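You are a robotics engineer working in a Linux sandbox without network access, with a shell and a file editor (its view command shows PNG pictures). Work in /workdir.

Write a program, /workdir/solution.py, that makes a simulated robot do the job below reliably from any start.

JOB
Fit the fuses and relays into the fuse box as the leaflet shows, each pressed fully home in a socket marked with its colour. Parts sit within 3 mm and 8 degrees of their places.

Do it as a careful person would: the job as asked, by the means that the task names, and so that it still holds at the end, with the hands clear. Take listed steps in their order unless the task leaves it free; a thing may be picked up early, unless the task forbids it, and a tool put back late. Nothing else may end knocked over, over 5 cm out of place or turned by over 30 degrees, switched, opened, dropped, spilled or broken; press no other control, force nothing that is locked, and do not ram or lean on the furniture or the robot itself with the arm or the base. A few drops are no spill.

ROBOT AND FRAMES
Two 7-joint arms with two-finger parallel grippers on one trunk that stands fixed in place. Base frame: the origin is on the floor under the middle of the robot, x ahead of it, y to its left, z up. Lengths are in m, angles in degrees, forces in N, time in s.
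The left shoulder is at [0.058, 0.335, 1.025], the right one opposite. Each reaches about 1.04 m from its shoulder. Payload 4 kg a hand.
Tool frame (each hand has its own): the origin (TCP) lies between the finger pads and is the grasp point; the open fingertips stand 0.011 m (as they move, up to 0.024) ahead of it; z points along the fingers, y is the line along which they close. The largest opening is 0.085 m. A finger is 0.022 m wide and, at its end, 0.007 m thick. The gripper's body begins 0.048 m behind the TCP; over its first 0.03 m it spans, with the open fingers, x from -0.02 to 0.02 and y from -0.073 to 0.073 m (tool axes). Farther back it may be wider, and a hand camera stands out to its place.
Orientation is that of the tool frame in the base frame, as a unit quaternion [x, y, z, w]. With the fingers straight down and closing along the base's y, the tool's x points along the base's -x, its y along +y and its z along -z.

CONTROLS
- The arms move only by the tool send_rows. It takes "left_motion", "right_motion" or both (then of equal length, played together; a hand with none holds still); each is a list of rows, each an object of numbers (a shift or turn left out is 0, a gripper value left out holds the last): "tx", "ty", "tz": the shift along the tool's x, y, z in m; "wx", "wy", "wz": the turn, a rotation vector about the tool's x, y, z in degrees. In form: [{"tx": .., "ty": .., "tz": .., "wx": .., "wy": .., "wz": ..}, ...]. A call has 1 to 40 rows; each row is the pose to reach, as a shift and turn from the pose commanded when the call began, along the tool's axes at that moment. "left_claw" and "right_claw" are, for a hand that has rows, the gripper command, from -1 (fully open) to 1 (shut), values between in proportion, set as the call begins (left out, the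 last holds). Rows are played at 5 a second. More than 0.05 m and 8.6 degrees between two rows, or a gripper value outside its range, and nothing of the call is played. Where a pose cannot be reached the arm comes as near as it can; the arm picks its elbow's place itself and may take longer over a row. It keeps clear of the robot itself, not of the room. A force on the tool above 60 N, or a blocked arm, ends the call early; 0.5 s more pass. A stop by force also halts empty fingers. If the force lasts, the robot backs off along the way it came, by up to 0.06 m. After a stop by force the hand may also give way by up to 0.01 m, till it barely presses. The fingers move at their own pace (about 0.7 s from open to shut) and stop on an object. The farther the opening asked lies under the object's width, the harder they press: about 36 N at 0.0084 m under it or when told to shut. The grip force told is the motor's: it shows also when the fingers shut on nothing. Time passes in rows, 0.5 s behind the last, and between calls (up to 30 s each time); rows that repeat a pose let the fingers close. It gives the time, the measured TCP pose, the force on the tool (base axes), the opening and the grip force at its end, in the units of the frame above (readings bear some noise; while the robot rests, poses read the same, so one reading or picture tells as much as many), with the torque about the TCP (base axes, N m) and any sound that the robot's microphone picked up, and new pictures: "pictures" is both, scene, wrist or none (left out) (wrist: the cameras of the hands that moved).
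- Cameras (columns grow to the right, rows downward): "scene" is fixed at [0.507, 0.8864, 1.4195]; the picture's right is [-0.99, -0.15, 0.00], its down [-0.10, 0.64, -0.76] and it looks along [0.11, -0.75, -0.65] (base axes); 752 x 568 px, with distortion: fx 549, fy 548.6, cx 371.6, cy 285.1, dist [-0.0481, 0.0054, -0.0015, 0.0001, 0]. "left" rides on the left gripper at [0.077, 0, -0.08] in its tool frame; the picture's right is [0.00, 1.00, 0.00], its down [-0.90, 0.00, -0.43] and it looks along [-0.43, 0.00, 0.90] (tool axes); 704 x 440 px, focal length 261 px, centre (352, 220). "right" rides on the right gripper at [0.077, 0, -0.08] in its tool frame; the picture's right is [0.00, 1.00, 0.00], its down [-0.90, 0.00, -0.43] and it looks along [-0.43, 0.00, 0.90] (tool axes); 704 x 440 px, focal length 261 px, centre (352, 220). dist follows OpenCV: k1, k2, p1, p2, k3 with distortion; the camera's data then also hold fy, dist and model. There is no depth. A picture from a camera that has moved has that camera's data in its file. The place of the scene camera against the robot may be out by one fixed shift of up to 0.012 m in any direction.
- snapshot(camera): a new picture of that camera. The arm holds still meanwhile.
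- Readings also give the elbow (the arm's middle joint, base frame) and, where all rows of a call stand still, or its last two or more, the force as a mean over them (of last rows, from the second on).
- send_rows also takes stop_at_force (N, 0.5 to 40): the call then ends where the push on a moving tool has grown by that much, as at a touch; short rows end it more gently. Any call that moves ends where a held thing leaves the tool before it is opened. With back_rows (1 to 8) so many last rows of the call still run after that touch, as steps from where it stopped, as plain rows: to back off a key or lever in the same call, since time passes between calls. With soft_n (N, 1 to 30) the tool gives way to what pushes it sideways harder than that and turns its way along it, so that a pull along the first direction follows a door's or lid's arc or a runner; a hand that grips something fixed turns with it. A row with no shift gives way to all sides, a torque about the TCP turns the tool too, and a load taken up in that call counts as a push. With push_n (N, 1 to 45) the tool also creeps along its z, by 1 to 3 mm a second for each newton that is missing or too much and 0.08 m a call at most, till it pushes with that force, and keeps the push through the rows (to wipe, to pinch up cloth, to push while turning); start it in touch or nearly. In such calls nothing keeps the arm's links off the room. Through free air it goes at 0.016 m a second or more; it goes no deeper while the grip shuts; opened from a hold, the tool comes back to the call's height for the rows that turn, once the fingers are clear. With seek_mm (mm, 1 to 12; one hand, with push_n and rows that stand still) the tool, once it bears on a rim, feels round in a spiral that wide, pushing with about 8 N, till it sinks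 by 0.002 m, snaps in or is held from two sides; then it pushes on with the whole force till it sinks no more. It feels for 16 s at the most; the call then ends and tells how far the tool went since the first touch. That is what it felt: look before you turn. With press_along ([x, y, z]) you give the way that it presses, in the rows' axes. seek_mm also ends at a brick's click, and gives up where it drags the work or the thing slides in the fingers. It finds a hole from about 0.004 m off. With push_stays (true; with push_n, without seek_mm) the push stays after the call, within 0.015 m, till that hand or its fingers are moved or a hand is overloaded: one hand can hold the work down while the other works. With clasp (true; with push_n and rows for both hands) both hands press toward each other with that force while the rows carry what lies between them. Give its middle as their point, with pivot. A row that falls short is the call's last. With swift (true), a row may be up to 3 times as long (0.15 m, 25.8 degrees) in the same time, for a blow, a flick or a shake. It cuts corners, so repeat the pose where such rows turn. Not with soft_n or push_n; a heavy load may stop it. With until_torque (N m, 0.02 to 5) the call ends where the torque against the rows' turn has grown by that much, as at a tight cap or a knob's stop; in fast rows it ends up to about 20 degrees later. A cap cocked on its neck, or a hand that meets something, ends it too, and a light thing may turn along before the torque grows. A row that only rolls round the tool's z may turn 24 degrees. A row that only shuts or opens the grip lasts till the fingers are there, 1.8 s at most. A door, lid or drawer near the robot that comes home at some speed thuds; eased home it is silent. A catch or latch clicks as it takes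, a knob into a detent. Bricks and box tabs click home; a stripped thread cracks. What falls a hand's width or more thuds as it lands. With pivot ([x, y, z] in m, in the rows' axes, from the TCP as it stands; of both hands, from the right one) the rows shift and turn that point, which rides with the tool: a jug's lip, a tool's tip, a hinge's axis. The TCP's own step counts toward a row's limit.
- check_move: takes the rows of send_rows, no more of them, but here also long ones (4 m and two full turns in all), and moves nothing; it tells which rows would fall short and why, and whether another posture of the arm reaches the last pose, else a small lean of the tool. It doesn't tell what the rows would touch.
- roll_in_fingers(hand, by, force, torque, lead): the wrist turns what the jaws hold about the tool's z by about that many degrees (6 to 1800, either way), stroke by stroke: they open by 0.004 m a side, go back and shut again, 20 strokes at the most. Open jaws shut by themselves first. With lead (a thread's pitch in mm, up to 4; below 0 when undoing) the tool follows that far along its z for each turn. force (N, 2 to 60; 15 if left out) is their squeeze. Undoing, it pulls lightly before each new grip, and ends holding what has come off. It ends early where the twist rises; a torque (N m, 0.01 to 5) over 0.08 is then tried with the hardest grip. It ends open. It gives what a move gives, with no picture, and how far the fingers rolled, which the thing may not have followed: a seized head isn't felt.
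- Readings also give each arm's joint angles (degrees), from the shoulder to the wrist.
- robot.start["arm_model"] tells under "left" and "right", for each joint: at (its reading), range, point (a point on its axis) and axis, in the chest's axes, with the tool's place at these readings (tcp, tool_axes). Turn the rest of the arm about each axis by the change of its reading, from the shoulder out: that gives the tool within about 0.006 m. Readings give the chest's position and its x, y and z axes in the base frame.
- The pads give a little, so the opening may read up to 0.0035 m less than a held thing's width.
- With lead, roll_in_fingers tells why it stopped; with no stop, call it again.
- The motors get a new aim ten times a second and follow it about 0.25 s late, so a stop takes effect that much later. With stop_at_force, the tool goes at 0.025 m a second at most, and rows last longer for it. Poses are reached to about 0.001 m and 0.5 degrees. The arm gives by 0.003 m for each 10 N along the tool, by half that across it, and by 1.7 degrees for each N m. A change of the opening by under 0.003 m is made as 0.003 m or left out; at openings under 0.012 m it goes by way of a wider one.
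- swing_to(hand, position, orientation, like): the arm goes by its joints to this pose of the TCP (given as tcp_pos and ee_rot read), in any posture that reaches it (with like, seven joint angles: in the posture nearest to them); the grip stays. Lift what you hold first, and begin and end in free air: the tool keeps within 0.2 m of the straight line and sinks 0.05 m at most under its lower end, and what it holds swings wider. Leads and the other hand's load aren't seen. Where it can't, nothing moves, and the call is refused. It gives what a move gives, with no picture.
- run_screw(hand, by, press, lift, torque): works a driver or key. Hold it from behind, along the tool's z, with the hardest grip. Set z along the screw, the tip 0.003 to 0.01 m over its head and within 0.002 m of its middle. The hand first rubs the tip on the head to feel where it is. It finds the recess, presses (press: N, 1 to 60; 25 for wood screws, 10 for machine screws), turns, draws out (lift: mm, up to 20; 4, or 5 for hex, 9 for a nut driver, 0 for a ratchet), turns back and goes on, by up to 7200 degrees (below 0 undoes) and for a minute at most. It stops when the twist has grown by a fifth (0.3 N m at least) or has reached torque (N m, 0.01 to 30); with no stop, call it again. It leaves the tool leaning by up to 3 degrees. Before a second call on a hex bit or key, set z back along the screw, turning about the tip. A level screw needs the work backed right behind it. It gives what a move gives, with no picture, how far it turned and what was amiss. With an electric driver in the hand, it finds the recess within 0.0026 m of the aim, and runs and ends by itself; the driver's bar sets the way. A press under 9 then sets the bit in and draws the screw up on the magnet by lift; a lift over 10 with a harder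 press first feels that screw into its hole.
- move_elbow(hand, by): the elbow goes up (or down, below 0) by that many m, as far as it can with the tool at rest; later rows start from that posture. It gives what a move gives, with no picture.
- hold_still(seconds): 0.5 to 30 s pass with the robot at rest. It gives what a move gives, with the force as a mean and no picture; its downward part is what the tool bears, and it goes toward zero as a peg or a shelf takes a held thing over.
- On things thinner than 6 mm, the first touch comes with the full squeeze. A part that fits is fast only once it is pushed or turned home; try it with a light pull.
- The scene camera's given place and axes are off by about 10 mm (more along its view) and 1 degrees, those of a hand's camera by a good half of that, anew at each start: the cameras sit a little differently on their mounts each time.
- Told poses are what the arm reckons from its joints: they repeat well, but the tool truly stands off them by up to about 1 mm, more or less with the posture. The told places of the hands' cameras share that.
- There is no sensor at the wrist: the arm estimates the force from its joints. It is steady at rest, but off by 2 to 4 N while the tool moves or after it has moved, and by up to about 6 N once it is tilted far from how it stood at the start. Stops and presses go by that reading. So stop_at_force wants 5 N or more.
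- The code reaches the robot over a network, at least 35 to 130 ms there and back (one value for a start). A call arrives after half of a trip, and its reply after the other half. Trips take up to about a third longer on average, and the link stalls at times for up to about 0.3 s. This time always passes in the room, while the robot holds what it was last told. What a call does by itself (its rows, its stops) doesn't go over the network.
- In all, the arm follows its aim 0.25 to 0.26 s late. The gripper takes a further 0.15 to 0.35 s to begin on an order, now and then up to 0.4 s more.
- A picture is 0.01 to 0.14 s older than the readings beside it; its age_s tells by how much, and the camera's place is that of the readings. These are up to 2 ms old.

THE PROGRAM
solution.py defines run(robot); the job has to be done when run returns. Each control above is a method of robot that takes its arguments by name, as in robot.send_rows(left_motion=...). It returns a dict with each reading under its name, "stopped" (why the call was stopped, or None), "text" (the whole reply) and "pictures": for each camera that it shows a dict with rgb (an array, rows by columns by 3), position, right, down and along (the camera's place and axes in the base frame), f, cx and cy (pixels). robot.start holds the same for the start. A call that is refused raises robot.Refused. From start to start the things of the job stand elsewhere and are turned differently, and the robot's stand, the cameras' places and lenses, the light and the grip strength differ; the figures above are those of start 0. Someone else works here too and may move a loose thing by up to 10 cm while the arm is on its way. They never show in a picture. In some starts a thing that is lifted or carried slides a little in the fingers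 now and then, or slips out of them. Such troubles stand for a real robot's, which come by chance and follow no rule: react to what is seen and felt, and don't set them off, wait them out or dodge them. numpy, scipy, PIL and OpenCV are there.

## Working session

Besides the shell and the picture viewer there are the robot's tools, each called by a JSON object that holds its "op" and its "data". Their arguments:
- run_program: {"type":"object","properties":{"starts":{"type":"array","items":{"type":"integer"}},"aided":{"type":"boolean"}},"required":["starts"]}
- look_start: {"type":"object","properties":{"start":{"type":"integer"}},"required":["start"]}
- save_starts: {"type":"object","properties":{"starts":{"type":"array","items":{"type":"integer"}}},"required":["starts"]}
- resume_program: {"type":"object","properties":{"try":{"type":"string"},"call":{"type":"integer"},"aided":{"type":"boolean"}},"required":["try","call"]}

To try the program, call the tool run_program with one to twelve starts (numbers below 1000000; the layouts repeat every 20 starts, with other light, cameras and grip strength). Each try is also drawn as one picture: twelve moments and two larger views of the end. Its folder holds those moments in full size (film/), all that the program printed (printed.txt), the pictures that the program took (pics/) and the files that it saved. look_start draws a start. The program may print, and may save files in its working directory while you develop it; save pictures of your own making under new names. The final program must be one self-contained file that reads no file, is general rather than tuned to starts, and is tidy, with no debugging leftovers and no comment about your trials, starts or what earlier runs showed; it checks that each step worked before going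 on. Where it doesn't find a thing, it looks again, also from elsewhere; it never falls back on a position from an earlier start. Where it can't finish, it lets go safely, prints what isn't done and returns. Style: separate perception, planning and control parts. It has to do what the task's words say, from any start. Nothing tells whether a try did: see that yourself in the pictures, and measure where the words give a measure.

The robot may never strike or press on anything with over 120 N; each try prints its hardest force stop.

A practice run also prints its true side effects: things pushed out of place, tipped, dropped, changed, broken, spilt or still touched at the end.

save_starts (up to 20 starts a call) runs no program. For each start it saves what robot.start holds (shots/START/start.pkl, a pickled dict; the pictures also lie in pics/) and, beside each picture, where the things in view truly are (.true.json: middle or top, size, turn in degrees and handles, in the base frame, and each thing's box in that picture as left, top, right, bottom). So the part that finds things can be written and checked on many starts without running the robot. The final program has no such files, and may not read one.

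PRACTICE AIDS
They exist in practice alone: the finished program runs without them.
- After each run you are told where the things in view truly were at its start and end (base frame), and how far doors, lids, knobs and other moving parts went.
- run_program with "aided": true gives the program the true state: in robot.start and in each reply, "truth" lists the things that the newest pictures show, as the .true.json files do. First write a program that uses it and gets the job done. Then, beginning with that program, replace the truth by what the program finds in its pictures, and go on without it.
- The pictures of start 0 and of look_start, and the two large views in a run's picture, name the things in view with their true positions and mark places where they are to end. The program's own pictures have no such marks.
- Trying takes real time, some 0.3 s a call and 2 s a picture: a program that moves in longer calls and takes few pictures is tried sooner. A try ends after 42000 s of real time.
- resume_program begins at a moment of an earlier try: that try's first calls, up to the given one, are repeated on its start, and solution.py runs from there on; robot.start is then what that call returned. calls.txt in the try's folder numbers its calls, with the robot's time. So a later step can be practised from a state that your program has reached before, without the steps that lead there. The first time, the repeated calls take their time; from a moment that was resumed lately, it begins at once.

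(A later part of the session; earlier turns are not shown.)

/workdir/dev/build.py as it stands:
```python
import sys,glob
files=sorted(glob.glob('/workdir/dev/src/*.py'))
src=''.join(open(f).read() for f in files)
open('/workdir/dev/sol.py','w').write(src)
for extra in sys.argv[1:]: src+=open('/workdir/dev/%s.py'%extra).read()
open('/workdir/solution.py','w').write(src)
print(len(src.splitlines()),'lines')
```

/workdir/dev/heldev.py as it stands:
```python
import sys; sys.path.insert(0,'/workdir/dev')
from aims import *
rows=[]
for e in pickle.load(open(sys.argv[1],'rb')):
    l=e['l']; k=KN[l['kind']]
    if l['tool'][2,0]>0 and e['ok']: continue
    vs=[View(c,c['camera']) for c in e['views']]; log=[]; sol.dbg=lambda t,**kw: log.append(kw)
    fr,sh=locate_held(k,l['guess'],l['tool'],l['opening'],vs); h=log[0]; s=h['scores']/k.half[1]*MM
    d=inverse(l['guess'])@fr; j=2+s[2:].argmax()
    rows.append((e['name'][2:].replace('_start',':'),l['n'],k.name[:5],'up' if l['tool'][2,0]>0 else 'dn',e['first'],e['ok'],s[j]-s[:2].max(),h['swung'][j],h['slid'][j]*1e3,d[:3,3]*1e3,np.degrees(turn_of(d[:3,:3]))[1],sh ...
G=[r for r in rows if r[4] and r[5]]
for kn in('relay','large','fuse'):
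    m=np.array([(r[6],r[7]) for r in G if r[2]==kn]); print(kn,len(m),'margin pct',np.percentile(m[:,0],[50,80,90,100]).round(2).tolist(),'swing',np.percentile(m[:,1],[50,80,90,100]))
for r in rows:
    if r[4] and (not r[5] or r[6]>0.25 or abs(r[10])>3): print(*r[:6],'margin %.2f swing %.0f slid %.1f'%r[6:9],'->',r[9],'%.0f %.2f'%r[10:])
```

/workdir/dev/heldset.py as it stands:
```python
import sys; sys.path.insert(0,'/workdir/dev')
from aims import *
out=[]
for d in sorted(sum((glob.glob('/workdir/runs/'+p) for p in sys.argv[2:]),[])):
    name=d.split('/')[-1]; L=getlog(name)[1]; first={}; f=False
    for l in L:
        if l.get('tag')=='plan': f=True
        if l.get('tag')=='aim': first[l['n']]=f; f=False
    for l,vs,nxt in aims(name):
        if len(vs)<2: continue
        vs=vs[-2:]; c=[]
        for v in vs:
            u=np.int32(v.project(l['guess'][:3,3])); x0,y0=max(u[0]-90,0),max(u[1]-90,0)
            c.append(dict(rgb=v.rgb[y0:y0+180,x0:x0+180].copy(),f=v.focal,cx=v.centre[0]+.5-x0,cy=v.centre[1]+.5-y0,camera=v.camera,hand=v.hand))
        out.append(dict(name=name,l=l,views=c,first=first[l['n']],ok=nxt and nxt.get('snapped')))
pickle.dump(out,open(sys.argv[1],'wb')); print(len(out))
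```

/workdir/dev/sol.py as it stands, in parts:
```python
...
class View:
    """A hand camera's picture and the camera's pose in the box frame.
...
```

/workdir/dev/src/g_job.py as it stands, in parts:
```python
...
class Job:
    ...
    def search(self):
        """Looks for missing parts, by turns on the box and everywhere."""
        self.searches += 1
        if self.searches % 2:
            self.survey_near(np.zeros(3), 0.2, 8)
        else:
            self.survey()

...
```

```bash
cd /workdir && ls runs | tail -12 && export OMP_NUM_THREADS=1 OPENBLAS_NUM_THREADS=1
python3 dev/evs.py 015_start3 | grep -e HITCH -e BLOCKED -e STOP -e PRESS -e DRAG -e WEAK -e DROPPED | sed -E 's/ ELBOW[lr][0-9]+//g; s/ ~?-?[0-9]+\.[0-9]:-?[0-9]+//g' | cut -c1-520
```

```text
014_start6
014_start9
015_start1
015_start10
015_start11
015_start12
015_start15
015_start17
015_start3
015_start5
015_start7
015_start8
217 FIT green relay r (-56 -344 -16)[h6 t54 up>h0 t36 dn] hov0.71 0.3mm 1d low z0.4 w27.9/27.8 tug3.9 r76 l130 aim@239 0.77 (-0.4 -0.1 -1.0)(-0.0 -0.3 0.0) WEAK BLOCKED miss(0.1 -0.2 6.8) tug-0.0 r71 l169 seat 6.5 0.70 WEAK PRESS(0.1 -0.3 6.8) STOP@266 PRESS(4.5 -3.3 5.5) HITCH@267 the green relay is not home in its socket SURVEY@282:16 
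282 FIT green relay r (51 28 44)[h5 t38 dn>h0 t42 dn] hov1.01 0.5mm 2d low z-0.8 w28.5/27.8 tug0.0 HITCH@296 the green relay could not be taken as planned SURVEY@313:16 
313 FIT green relay r (53 28 45)[h6 t26 dn>h0 t30 dn] hov0.99 0.9mm 2d low z-0.2 w28.5/27.8 tug-0.0 HITCH@326 the green relay could not be taken as planned SURVEY@343:16 
343 FIT green relay r (57 23 45)[h96 t39 dn>h0 t36 dn] hov0.98 0.6mm 1d low z0.5 w28.5/27.8 tug-0.0 HITCH@355 the green relay could not be taken as planned SURVEY@371:16 
371 FIT green relay l (57 35 44)[h-95 t40 dn>h0 t42 dn] hov0.94 0.9mm 1d low z0.1 w27.9/27.8 tug-0.0 HITCH@385 the green relay could not be taken as planned SURVEY@403:16 
403 FIT green relay r (54 28 45)[h9 t13 dn>h0 t18 dn] hov1.01 1.2mm 1d low z-0.4 w27.9/27.8 tug0.0 HITCH@416 the green relay could not be taken as planned SURVEY@433:16 
433 MOVE green relay l (50 29 38)[h2 t43 dn>h-60 t42 up] hov0.94 1.6mm 1d low z0.4 w28.5/27.8 tug-0.0 HITCH@447 the green relay could not be taken as planned SURVEY@465:16 
465 MOVE green relay l (50 29 38)[h2 t44 up>h-60 t42 dn] hov0.92 0.8mm 1d low z-0.5 w27.9/27.8 tug0.1 HITCH@479 the green relay could not be taken as planned SURVEY@497:16 
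497 MOVE green relay l (52 29 39)[h3 t33 dn>h-60 t54 up] hov0.94 1.3mm 1d low z1.1 w27.9/27.8 tug0.0 HITCH@511 the green relay could not be taken as planned SURVEY@529:16 
529 MOVE green relay l (54 29 40)[h2 t21 dn>h-60 t54 up] hov0.91 1.0mm 1d low z0.3 w27.9/27.8 tug0.0 HITCH@543 the green relay could not be taken as planned SURVEY@561:16 
561 MOVE green relay l (55 35 38)[h-93 t47 dn>h-60 t42 up] hov0.87 0.8mm 2d low z-0.3 w27.9/27.8 tug0.0 HITCH@575 the green relay could not be taken as planned SURVEY@593:16 
593 MOVE green relay l (56 35 38)[h-93 t47 up>h-60 t42 dn] hov0.96 0.8mm 1d low z-0.3 w27.9/27.8 tug-0.0 HITCH@607 the green relay could not be taken as planned SURVEY@625:16 
625 MOVE green relay r (56 23 37)[h93 t50 up>h60 t42 dn] hov0.97 0.6mm 1d low z-0.5 w28.5/27.8 tug-0.0 HITCH@638 the green relay could not be taken as planned SURVEY@654:16 
654 MOVE green relay r (50 29 35)[h1 t63 up>h60 t24 dn] hov0.91 0.7mm 1d low z0.5 w27.9/27.8 tug0.1 HITCH@666 the green relay could not be taken as planned SURVEY@682:16 
682 DRAG green relay r (37 19 70)[h30 t25 up>h30 t25 up] hov1.03 0.1mm 1d low z-0.5 drag(21.0 12.9 -0.2) SURVEY@707:16 
707 MOVE green relay l (56 36 35)[h-93 t61 up>h-60 t30 dn] hov0.92 0.6mm 2d low z-0.5 w27.6/27.8 tug0.1 HITCH@721 the green relay could not be taken as planned SURVEY@737:16 
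737 DRAG green relay l (38 41 71)[h-30 t25 up>h-30 t25 up] hov1.02 0.6mm 1d low z0.4 drag(3.8 -2.7 1.7) SURVEY@762:16 
762 MOVE green relay l (55 35 35)[h-91 t60 dn>h-30 t30 up] hov0.61 0.4mm 1d low z-0.5 w27.9/27.8 tug-0.0 HITCH@774 the green relay could not be taken as planned SURVEY@790:16 
790 DRAG green relay l (38 35 70)[h-15 t25 up>h-15 t25 up] hov1.03 0.3mm 1d low z0.3 drag(12.7 -4.5 1.9) SURVEY@815:16 
815 DRAG green relay r (40 25 71)[h15 t25 up>h15 t25 up] hov1.04 0.5mm 1d low z-0.5 drag(24.3 6.2 -0.6) SURVEY@842:16 
842 FIT grey relay r (-195 -408 -23)[h24 t60 up>h0 t30 dn] hov0.70 0.6mm 0d low z0.7 w27.9/27.8 tug3.7 r90 l105 aim@860 0.66 (-0.0 -0.1 -0.4)(-0.0 0.6 -0.0) WEAK BLOCKED miss(1.8 -0.1 6.7) tug0.0 r96 lNone seat 8.1 0.52* PRESS*(0.1 0.3 1.1) 
906 FIT red large fuse r (-12 -471 -23)[h60 t60 up>h90 t30 dn] hov0.76 0.5mm 0d low z0.6 w27.9/28.2 tug3.6 STOP@922 HITCH@922 the right arm did not get where it was sent (stopped in row 11 (right  SURVEY@938:15 
986 FIT orange large fuse r (-110 -408 -18)[h76 t60 up>h90 t30 dn] hov0.81 0.5mm 0d low z1.0 w27.9/28.2 tug4.1 r85 l136 aim@1008 0.68 (-0.3 0.2 -0.2)(0.0 0.1 0.0) WEAK BLOCKED miss(0.5 0.0 6.0) tug0.1 r215 l138 seat 5.6 0.85 WEAK PRESS(0.3 0.6 5.4) PRESS(2.1 2.3 4.2) HITCH@1034 the orange large fuse is not home in its socket SURVEY@1049:13 SURVEY@1073:13 SURVEY@1123:14 
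1123 FIT orange large fuse r (-46 -60 45)[h97 t28 dn>h90 t30 dn] hov1.02 0.6mm 2d low z-0.5 w27.9/28.2 tug0.0 HITCH@1135 the orange large fuse could not be taken as planned SURVEY@1151:13 SURVEY@1175:13 SURVEY@1225:14 
1225 FIT orange large fuse l (-46 -51 45)[h-95 t32 dn>h-90 t30 dn] hov1.02 0.8mm 1d low z-0.2 w27.9/28.2 tug-0.0 HITCH@1237 the orange large fuse could not be taken as planned SURVEY@1255:13 SURVEY@1279:13 SURVEY@1329:13 
1329 FIT orange large fuse r (-127 -318 -16)[h-86 t60 up>h90 t30 dn] hov0.83 0.0mm 1d low z0.6 w27.9/28.2 tug5.0 r113 l129 aim@1349 0.68 (-0.2 -0.1 -0.2)(0.0 0.1 0.0) BLOCKED miss(3.1 -4.2 13.1) tug0.0 r160 l131 seat 1.6 0.44 WEAK PRESS(1.2 -0.3 1.9) PRESS(4.7 2.1 -0.2) SURVEY@1397:12 SURVEY@1447:13 
1464 FIT orange large fuse r (-132 -472 -23)[h60 t60 up>h90 t30 dn] SWING hov0.72 1.4mm 0d low z0.7 w27.9/28.2 tug4.3 STOP@1493 HITCH@1493 the right arm did not get where it was sent (stopped in row 20 (right  SURVEY@1508:13 
```

```bash
cd /workdir && ls && ls runs | tail -20 && wc -l dev/src/*.py
```

```text
dev
pics
runs
shots
solution.py
start0
013_start4
013_start9
014_start0
014_start13
014_start14
014_start16
014_start2
014_start4
014_start6
014_start9
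015_start1
015_start10
015_start11
015_start12
015_start15
015_start17
015_start3
015_start5
015_start7
015_start8
   310 dev/src/a_model.py
   263 dev/src/b_box.py
   478 dev/src/c_parts.py
   271 dev/src/d_kin.py
   283 dev/src/e_plan.py
   264 dev/src/f_arm.py
   440 dev/src/g_job.py
  2309 total
```

```bash
cd /workdir && cat dev/src/g_job.py
```

```text
# ======================================================================================
# Control: the job
# ======================================================================================

SURVEY_SPOTS = np.array([(0.09, 0.06), (-0.14, 0.04), (-0.14, 0.19), (0.06, 0.22), (0.06, 0.37), (-0.14, 0.35),
                         (-0.14, 0.51), (0.04, 0.51)])
AIM_GAP = 4 * MM
RIM_GAP = 1.5 * MM
AIM_OFFSETS = MM * np.array([(-0.4, 0, 0), (-0.4, 1.2, 0), (-0.4, -1.2, 0), (0.6, 0, 0)])


class Job:
    """Holds what is known of the box and the loose parts, and works through the sockets."""

    def __init__(self, robot):
        first_guess = pose(place=[-0.68, 0.0, -0.78])
        self.arms = [Arm(robot, hand, first_guess) for hand in HANDS]
        self.arms[0].other, self.arms[1].other = self.arms[::-1]
        self.sockets = leaflet_sockets()
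        self.parts = []
        self.in_hand = None
        self.failed_picks = []
        self.unsure_of = []
        self.empty_places = []
        self.surveys = 0
        self.searches = 0
        self.box_known = False
        self.hitched = False

    def terrain(self, without=None):
        terrain = Terrain().with_parts(part for part in self.parts if part is not without)
        terrain.add(self.standing)
        return terrain

    @property
    def standing(self):
        """What stands on the box and may hide its labels."""
        return box_blocks(self.sockets)

    @property
    def open_sockets(self):
        return [socket for socket in self.sockets if not socket.filled]

    # ---- finding things

    def get_bearings(self):
        self.parts, self.unsure_of = [], []
        self.find_box(self.arms[0])
        for arm in self.arms:
            self.calibrate(arm)
        self.survey()
        self.box_known = True

    def find_box(self, arm):
        """Looks along the table until the box is found, and takes its frame for both arms."""
        for y in (0.0, 0.25, -0.25, 0.1, -0.1):
            arm.travel(looking_at(np.array([-0.04, y, 0]), tool_axes(0, 25), 0.3), self.terrain(), FULL_OPENING)
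            view = arm.look()
            box, score = search_box(view, np.arange(-0.05, 0.051, 0.0125), np.arange(-30, 31, 3))
            view.camera = inverse(box) @ view.camera
            found = fit_to_labels(view, self.standing, trust=0.01)
            dbg("find_box", box=box, score=score, found=found is not None)
            if found:
                for each in self.arms:
                    each.move_box(box)
                return
        raise Hitch("the fuse box was not found")

    def calibrate(self, arm):
        """Views the labels from several sides to learn where the arm's camera really sits."""
        sights = []
        for heading, tilt, distance in ((0, 25, 0.19), (20, 25, 0.17), (0, 42, 0.19), (-40, 8, 0.17), (-70, 25, 0.19),
                                        (-70, 52, 0.19)):
            goal = looking_at(np.array([-0.02, 0.0, 0]), tool_axes(heading * arm.side, tilt), distance)
            if not arm.can_reach(goal):
                continue
            arm.travel(goal, self.terrain(), FULL_OPENING)
            view = arm.look()
            box, score = search_box(view, np.arange(-0.03, 0.031, 0.0075), (-2, 0, 2))
            view.camera = inverse(box) @ view.camera
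            edges = fit_to_labels(view, self.standing, trust=0.01)
            dbg("calib", box=box, score=score, n_edges=edges and len(edges.points), hand=arm.hand)
            if edges:
                sights.append(arm.sight(edges))
        if len(sights) < 4:
            raise Hitch("the labels were not seen well enough")
        arm.learn(sights, arm.opening)
        arm.mask_margin = 3

    def survey(self):
        """Looks over the whole work area from above, each time from other places."""
        shift = 0.03 * about(UP, 137.5 * self.surveys)[:2, 0] * (self.surveys > 0)
        stations = [(arm, spot) for arm in self.arms for spot in SURVEY_SPOTS * [1, arm.side] + shift]
        self.renew_parts(WORK_AREA, stations, 0.235, 45)

    def survey_near(self, place, reach=0.125, count=5):
        """Looks closely at the surroundings of a place, each time from other sides."""
        spots = place[:2] + 0.07 * about(UP, 137.5 * self.surveys + np.arange(count) * 360 / count)[:, :2, 0]
        arm = min(self.arms, key=lambda each: np.linalg.norm(each.rest[:3, 3] - place))
        area = Block(tuple(np.maximum(place - [reach, reach, 1], WORK_AREA.low)),
                     tuple(np.minimum(place + [reach, reach, 1], WORK_AREA.high)))
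        self.renew_parts(area, [(arm, np.minimum(spot, [0.09, 1])) for spot in spots], 0.18, 20)

    def search(self):
        """Looks for missing parts, by turns on the box and everywhere."""
        self.searches += 1
        if self.searches % 2:
            self.survey_near(np.zeros(3), 0.2, 8)
        else:
            self.survey()

    def renew_parts(self, area, stations, height, tries):
        """Takes a view from above at each station (an arm and a spot) and renews the parts known in the area."""
        views, terrain = [], self.terrain()
        self.surveys += 1
        for arm, spot in stations:
            goal = clear_of(terrain, looking_at(np.array([*spot, FLOOR_Z]), tool_axes(0, 25), height))
            if arm.can_reach(goal):
                arm.travel(goal, terrain, 0.004)
                views.append(self.view_of_parts(arm))
                dbg("survey", hand=arm.hand, camera=views[-1].camera)
        finds = find_around_box(views, area, tries) + find_on_box(views, self.sockets) if views else []
        finds = [find for find in finds if area.holds(find.place, 0.02)]
        for find in finds:
            find.quality -= 0.08 * sum(np.linalg.norm(find.place - place) < 0.015 for place in self.empty_places)
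        kept = [part for part in self.parts if not area.holds(part.place, -0.01) or len(nearest_views(part.place, views)) < 2]
        self.parts = name_parts(kept + [find for find in finds if not any(map(find.overlaps, kept))], self.sockets)
        dbg("parts", parts=[(p.kind.name, p.frame, p.quality, p.paint, p.colour) for p in self.parts], area=(area.low, area.high), filled=[s.filled for s in self.sockets])

    def view_of_parts(self, arm):
        view = arm.look()
        view.block([HOUSING, *self.standing])
        return view

    # ---- taking, laying down and drawing out

    def approach(self, plan):
        """Looks at the part closely from two places and hovers over it. Tells whether the plan still holds for it."""
        arm, part, terrain = plan.arm, plan.part, self.terrain()
        hover, opening, views = raised(plan.pick, HOVER), plan.opening if plan.width else 0.04, []
        for goals in ([side_step(arm, hover, terrain), hover, plan.pick], [hover, plan.pick]):
            arm.travel(goals[0], terrain, opening, goals[1:])
            views.append(self.view_of_parts(arm))
        frame = relocate(part, views)
        if frame is None:
            self.unsure_of.append(part.place)
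            self.empty_places.append(part.place)
            raise Hitch(f"the {part} is not where it was seen")
        distance, angle = gap_between(frame, part.frame)
        plan.pick, part.frame = frame @ inverse(part.frame) @ plan.pick, frame
        return distance < 3 * MM and angle < 6

    def lower(self, plan):
        """Brings the fingers down round the part."""
        arm = plan.arm
        arm.glide(raised(plan.pick, HOVER / 2 + plan.part.kind.half[2]), opening=plan.opening)
        if abs(arm.opening - plan.opening) > 1.5 * MM:
            arm.set_fingers(plan.opening)
        arm.glide(plan.pick, 5 * MM, stop_at_force=10)
        dbg("lowered", off=(arm.pose - plan.pick)[:3, 3] * 1e3, force=arm.force)
        if gap_between(arm.pose, plan.pick)[0] > 2.5 * MM:
            raise Hitch(f"the fingers met something beside the {plan.part}")

    def take(self, plan):
        arm, part = plan.arm, plan.part
        self.unsure_of.append(part.place)
        self.lower(plan)
        arm.set_fingers(0.0)
        dbg("shut", opening=arm.opening, width=plan.width)
        plan.grip = plan.grip @ pose(place=(inverse(plan.pick) @ arm.pose)[:3, 3] * [1, 0, 1])
        if not plan.least_width < arm.opening < plan.width + 2 * MM or not arm.tug():
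            arm.set_fingers(plan.opening)
            raise Hitch(f"the {part} could not be taken as planned")
        arm.load = apply(inverse(plan.grip), skin([part.kind.body, part.kind.plug], 8 * MM))
        self.in_hand = plan
        self.parts.remove(part)
        arm.glide(raised(arm.pose, HOVER))
        self.check_hold()
        self.unsure_of.pop()

    def check_hold(self):
        if self.in_hand.arm.opening < self.in_hand.least_width:
            raise Hitch(f"the {self.in_hand.part} slipped out of the fingers")

    def let_go(self, spread):
        arm = self.in_hand.arm
        arm.set_fingers(arm.opening + spread)
        arm.load, self.in_hand = NO_POINTS, None
        arm.glide(raised(arm.pose, HOVER))

    def lay(self, put):
        """Sets the held part down with the tool at that pose."""
        plan = self.in_hand
        arm, part = plan.arm, plan.part
        arm.travel(raised(put, HOVER), self.terrain(), then=[put])
        self.check_hold()
        arm.glide(raised(put, 0.02))
        arm.glide(put, 4 * MM, stop_at_force=6)
        dbg("laid", off=(arm.pose - put)[:3, 3] * 1e3, force=arm.force, opening=arm.opening)
        part.frame = levelled(part.kind, (arm.pose @ inverse(plan.grip))[None])[0]
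        self.parts.append(part)
        self.let_go(plan.opening - plan.width)

    def drag(self, plan):
        arm, stroke = plan.arm, STROKE * unit((plan.put[:3, 2]) * [1, 1, 0])
        self.unsure_of.append(plan.part.place)
        self.lower(plan)
        pressed = raised(plan.pick, -2 * MM)
        arm.send([pressed, *straight_path(pressed, shifted(pressed, stroke), 3 * MM)], stop_at_force=20)
        dbg("dragged", off=(arm.pose - plan.pick)[:3, 3] * 1e3, force=arm.force)
        arm.glide(raised(arm.pose, HOVER))
        self.survey_near(self.unsure_of.pop(), 0.06)

    # ---- fitting

    def post_watcher(self, holder, kind, frame):
        """Brings the other hand's camera to where it sees the held part, if there is such a place."""
        watcher, terrain = holder.other, self.terrain()
        watcher.raise_elbow(beyond=50)
        goals = watch_poses(watcher, holder, kind, frame, self.standing, terrain)[:8]
        if not any(watcher.try_routes(goal[None], terrain.widened(BERTH), FULL_OPENING) for goal in goals):
            dbg("note", text="NOWATCH")

    def box_views(self, *arms):
        """Each arm's view, placed by the box's labels where it shows them. This also keeps the calibration up to date."""
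        views, placed = [arm.look() for arm in arms], False
        for arm, view in zip(arms, views):
            guess = view.camera
            edges = fit_to_labels(view, self.standing, (5, 3, 2, 1.5))
            dbg("box_view", hand=arm.hand, guess=guess, camera=view.camera, edges=edges and len(edges.points), back=int(arm is arms[0]))
            if edges:
                arm.calibration.allow_for_creep(0.3 * MM)
                arm.learn([arm.sight(edges)])
                placed = True
        if not placed:
            self.box_known = False
            raise Hitch("the box's labels were not seen")
        return views

    def see_held(self, socket):
        """The held part's pose as the cameras see it now, relative to its seat in the socket."""
        plan = self.in_hand
        arm = plan.arm
        self.check_hold()
        views = self.box_views(arm, arm.other)
        tool = views[0].camera @ inverse(arm.mount)
        frame, share = locate_held(socket.kind, tool @ inverse(plan.grip), tool, arm.opening, views)
        dbg("aim", kind=socket.kind.name, guess=tool @ inverse(plan.grip), frame=frame, share=share, tool=tool, told=arm.pose, hand=arm.hand, opening=arm.opening)
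        if share < 0.3:
            raise Hitch(f"the {plan.part} is not seen between the fingers")
        plan.grip = inverse(frame) @ tool
        seat = min(socket.seat @ socket.kind.symmetries, key=lambda twin: gap_between(twin, frame)[1])
        return seat, frame

    def insert(self, arm, put, blades):
        """Feels the blades into the slot and pushes. Tells whether the part snapped home."""
        for _ in range(2):
            arm.glide(raised(put, blades + RIM_GAP))
        with Push(arm) as push:
            push.deeper(RIM_GAP + 5.5 * MM)
            if push.aim is not None and push.sunk < RIM_GAP + 2.2 * MM:
                push.deeper(1.5 * MM, sway=3 * MM)
            if push.sunk > RIM_GAP + 0.6 * MM:
                push.home(RIM_GAP + blades + 3 * MM, lead_in=RIM_GAP + 1.7 * MM)
        return push.snapped

    def plug_in(self, socket):
        """Aims and pushes until the held part snaps home (True) or at least sticks in the socket (False)."""
        plan = self.in_hand
        arm, blades = plan.arm, socket.kind.blade_length
        for offset in AIM_OFFSETS:
            seat, frame = self.see_held(socket)
            put = shifted(seat @ inverse(frame) @ arm.pose, offset)
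            distance, angle = gap_between(put, plan.put)
            if angle > 16 or (distance > 3 * MM or angle > 4) and not has_room(put, socket.kind, self.terrain()):
                raise Hitch(f"the {plan.part} has moved too far in the fingers")
            snapped = self.insert(arm, put, blades)
            dbg("inserted", socket=str(socket), entered=snapped, snapped=snapped, miss=(arm.pose - put)[:3, 3] * 1e3, lean=lean(put), opening=arm.opening)
            if snapped or not arm.tug():
                return snapped
            if arm.glide(raised(put, blades + 2 * AIM_GAP), 4 * MM, stop_at_force=7):
                return False
        raise Hitch(f"the {plan.part} did not go into its socket")

    def fit(self, socket):
        """Brings the held part to its socket, plugs it in, and sees to it that it is home."""
        plan = self.in_hand
        arm, blades = plan.arm, socket.kind.blade_length
        arm.travel(raised(plan.put, blades + HOVER), self.terrain(), then=[plan.put])
        self.check_hold()
        arm.glide(raised(plan.put, blades + 2 * AIM_GAP))
        self.post_watcher(arm, socket.kind, arm.pose @ inverse(plan.grip))
        snapped = self.plug_in(socket)
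        socket.filled = True
        self.let_go(RELEASE)
        height, share = locate_seated(socket, self.box_views(arm, arm.other))
        dbg("seated", result=(height, share))
        if not (snapped and (height < 3 * MM or share < 0.45) or self.press(socket)):
            socket.filled = False
            self.unsure_of.append(socket.seat[:3, 3])
            raise Hitch(f"the {plan.part} is not home in its socket")

    def press(self, socket):
        """Presses a part that stands in its socket with the shut fingers. Tells whether it is home."""
        (arm, tool), blades = plan_press(socket, self.arms), socket.kind.blade_length
        arm.travel(raised(tool, blades + 0.02), self.terrain(), 0.0, [tool])
        arm.glide(raised(tool, blades))
        with Push(arm) as push:
            push.home(blades + 3 * MM)
        snapped, height = push.snapped, arm.pose[2, 3] - tool[2, 3]
        dbg("pressed", socket=str(socket), snapped=snapped, miss=(arm.pose - tool)[:3, 3] * 1e3)
        if not snapped and -2 * MM < height < blades - 2 * MM:
            arm.lean_on(45)
            snapped, height = arm.heard_snap, arm.pose[2, 3] - tool[2, 3]
            dbg("pressed", socket=str(socket), snapped=snapped, miss=(arm.pose - tool)[:3, 3] * 1e3)
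        arm.glide(raised(arm.pose, 2 * HOVER))
        return snapped or abs(height) < 2 * MM

    # ---- choosing and recovering

    def best(self, plans):
        """The best of the plans that can be approached from above and does not repeat a pick that has failed."""
        def is_sound(plan):
            gaps = (gap_between(plan.pick, failed) for failed in self.failed_picks)
            return (all(distance > 5 * MM or angle > 10 for distance, angle in gaps)
                    and plan.arm.can_reach(raised(np.array([plan.pick, plan.put]), 1.5 * HOVER)))
        return next(filter(is_sound, ranked(plans)), None)

    def parts_for(self, socket):
        return [part for part in self.parts if part.kind is socket.kind and part.colour == socket.colour]

    def socket_for(self, part):
        return next(socket for socket in self.open_sockets if part in self.parts_for(socket))

    def carry_out(self, plan, socket=None):
        """Fits the part into the socket, or else moves it. The pick counts as failed unless all goes well."""
        dbg("plan", what="fit" if socket else "move" if plan.width else "drag", part=str(plan.part), hand=plan.arm.hand, pick=plan.pick, put=plan.put, merit=plan.merit)
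        self.failed_picks.append(plan.pick)
        if not self.approach(plan):
            self.failed_picks.pop()
        elif socket:
            self.take(plan)
            self.fit(socket)
            self.failed_picks.clear()
        elif plan.width:
            self.take(plan)
            self.lay(plan.put)
            self.failed_picks.pop()
        else:
            self.drag(plan)

    def rearrange(self, parts):
        """Lays one of the parts down on a better spot, or draws it into the open. Tells whether there was a way."""
        plan = self.best(plan for part in parts for plan in
                         plan_moves(part, self.socket_for(part), self.terrain(part), self.arms, self.failed_picks))
        plan = plan or self.best(plan for part in parts for plan in plan_drags(part, self.terrain(part), self.arms))
        if plan:
            self.carry_out(plan)
        return plan is not None

    def advance(self, socket):
        """Fits the socket's part, or does one thing toward that."""
        parts = self.parts_for(socket)
        if not parts:
            self.search()
            return
        self.searches = 0
        plan = self.best(plan for part in parts for plan in plan_fits(part, socket, self.terrain(part), self.arms))
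        if plan:
            self.carry_out(plan, socket)
        elif not self.rearrange(parts):
            near = [other for other in self.parts
                    if any(0 < np.linalg.norm(other.place - part.place) < 0.07 for part in parts)]
            if not self.rearrange(near):
                self.failed_picks.clear()
                self.unsure_of.append(parts[0].place)
                raise Hitch(f"there is no way to take the {parts[0]}")

    def free_hands(self):
        """Lifts the hands clear, lays down what is held and notes where a part may have fallen."""
        plan = self.in_hand
        for arm in self.arms:
            if arm.pose[2, 3] < 0.08:
                arm.glide(raised(arm.pose, HOVER))
        if plan and plan.arm.opening < plan.least_width:
            self.unsure_of.append(plan.arm.pose[:3, 3])
            plan.arm.load, self.in_hand = NO_POINTS, None
        elif plan:
            self.lay(raised(plan.pick, 1.5 * MM))
            self.unsure_of.append(plan.part.place)

    def recover(self):
        """Puts hands and knowledge in order again after a hitch."""
        self.free_hands()
        if not self.box_known:
            self.get_bearings()
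        if self.unsure_of:
            while self.unsure_of:
                self.survey_near(self.unsure_of.pop())
            for _ in range(2):
                if len(self.parts) < len(self.open_sockets):
                    self.search()
        self.hitched = False

    def persist(self, step, is_done, attempts):
        """Repeats a step until it is done, recovering from each hitch."""
        for _ in range(attempts):
            if is_done():
                break
            try:
                if self.hitched:
                    self.recover()
                if not is_done():
                    step()
            except Hitch as hitch:
                print(f"trying again: {hitch}")
                dbg("hitch", why=str(hitch))
                self.hitched = True

    def do(self):
        def behind():
            return [part for part in self.parts if BEHIND_BOX.holds(part.place)]

        self.persist(self.get_bearings, lambda: self.box_known, 3)
        if self.box_known:
            self.persist(lambda: self.rearrange(behind()), lambda: not behind(), 4 * len(behind()))
            for socket in 2 * self.sockets:
                self.searches = 0
                self.persist(lambda: self.advance(socket), lambda: socket.filled or self.searches > 3, 20)
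        self.persist(self.free_hands, lambda: not self.in_hand, 3)
        for arm in self.arms:
            self.persist(lambda: arm.travel(arm.rest, self.terrain()), lambda: arm.is_at_rest, 2)
        for socket in self.open_sockets:
            print(f"not done: {socket}")


def run(robot):
    Job(robot).do()
```

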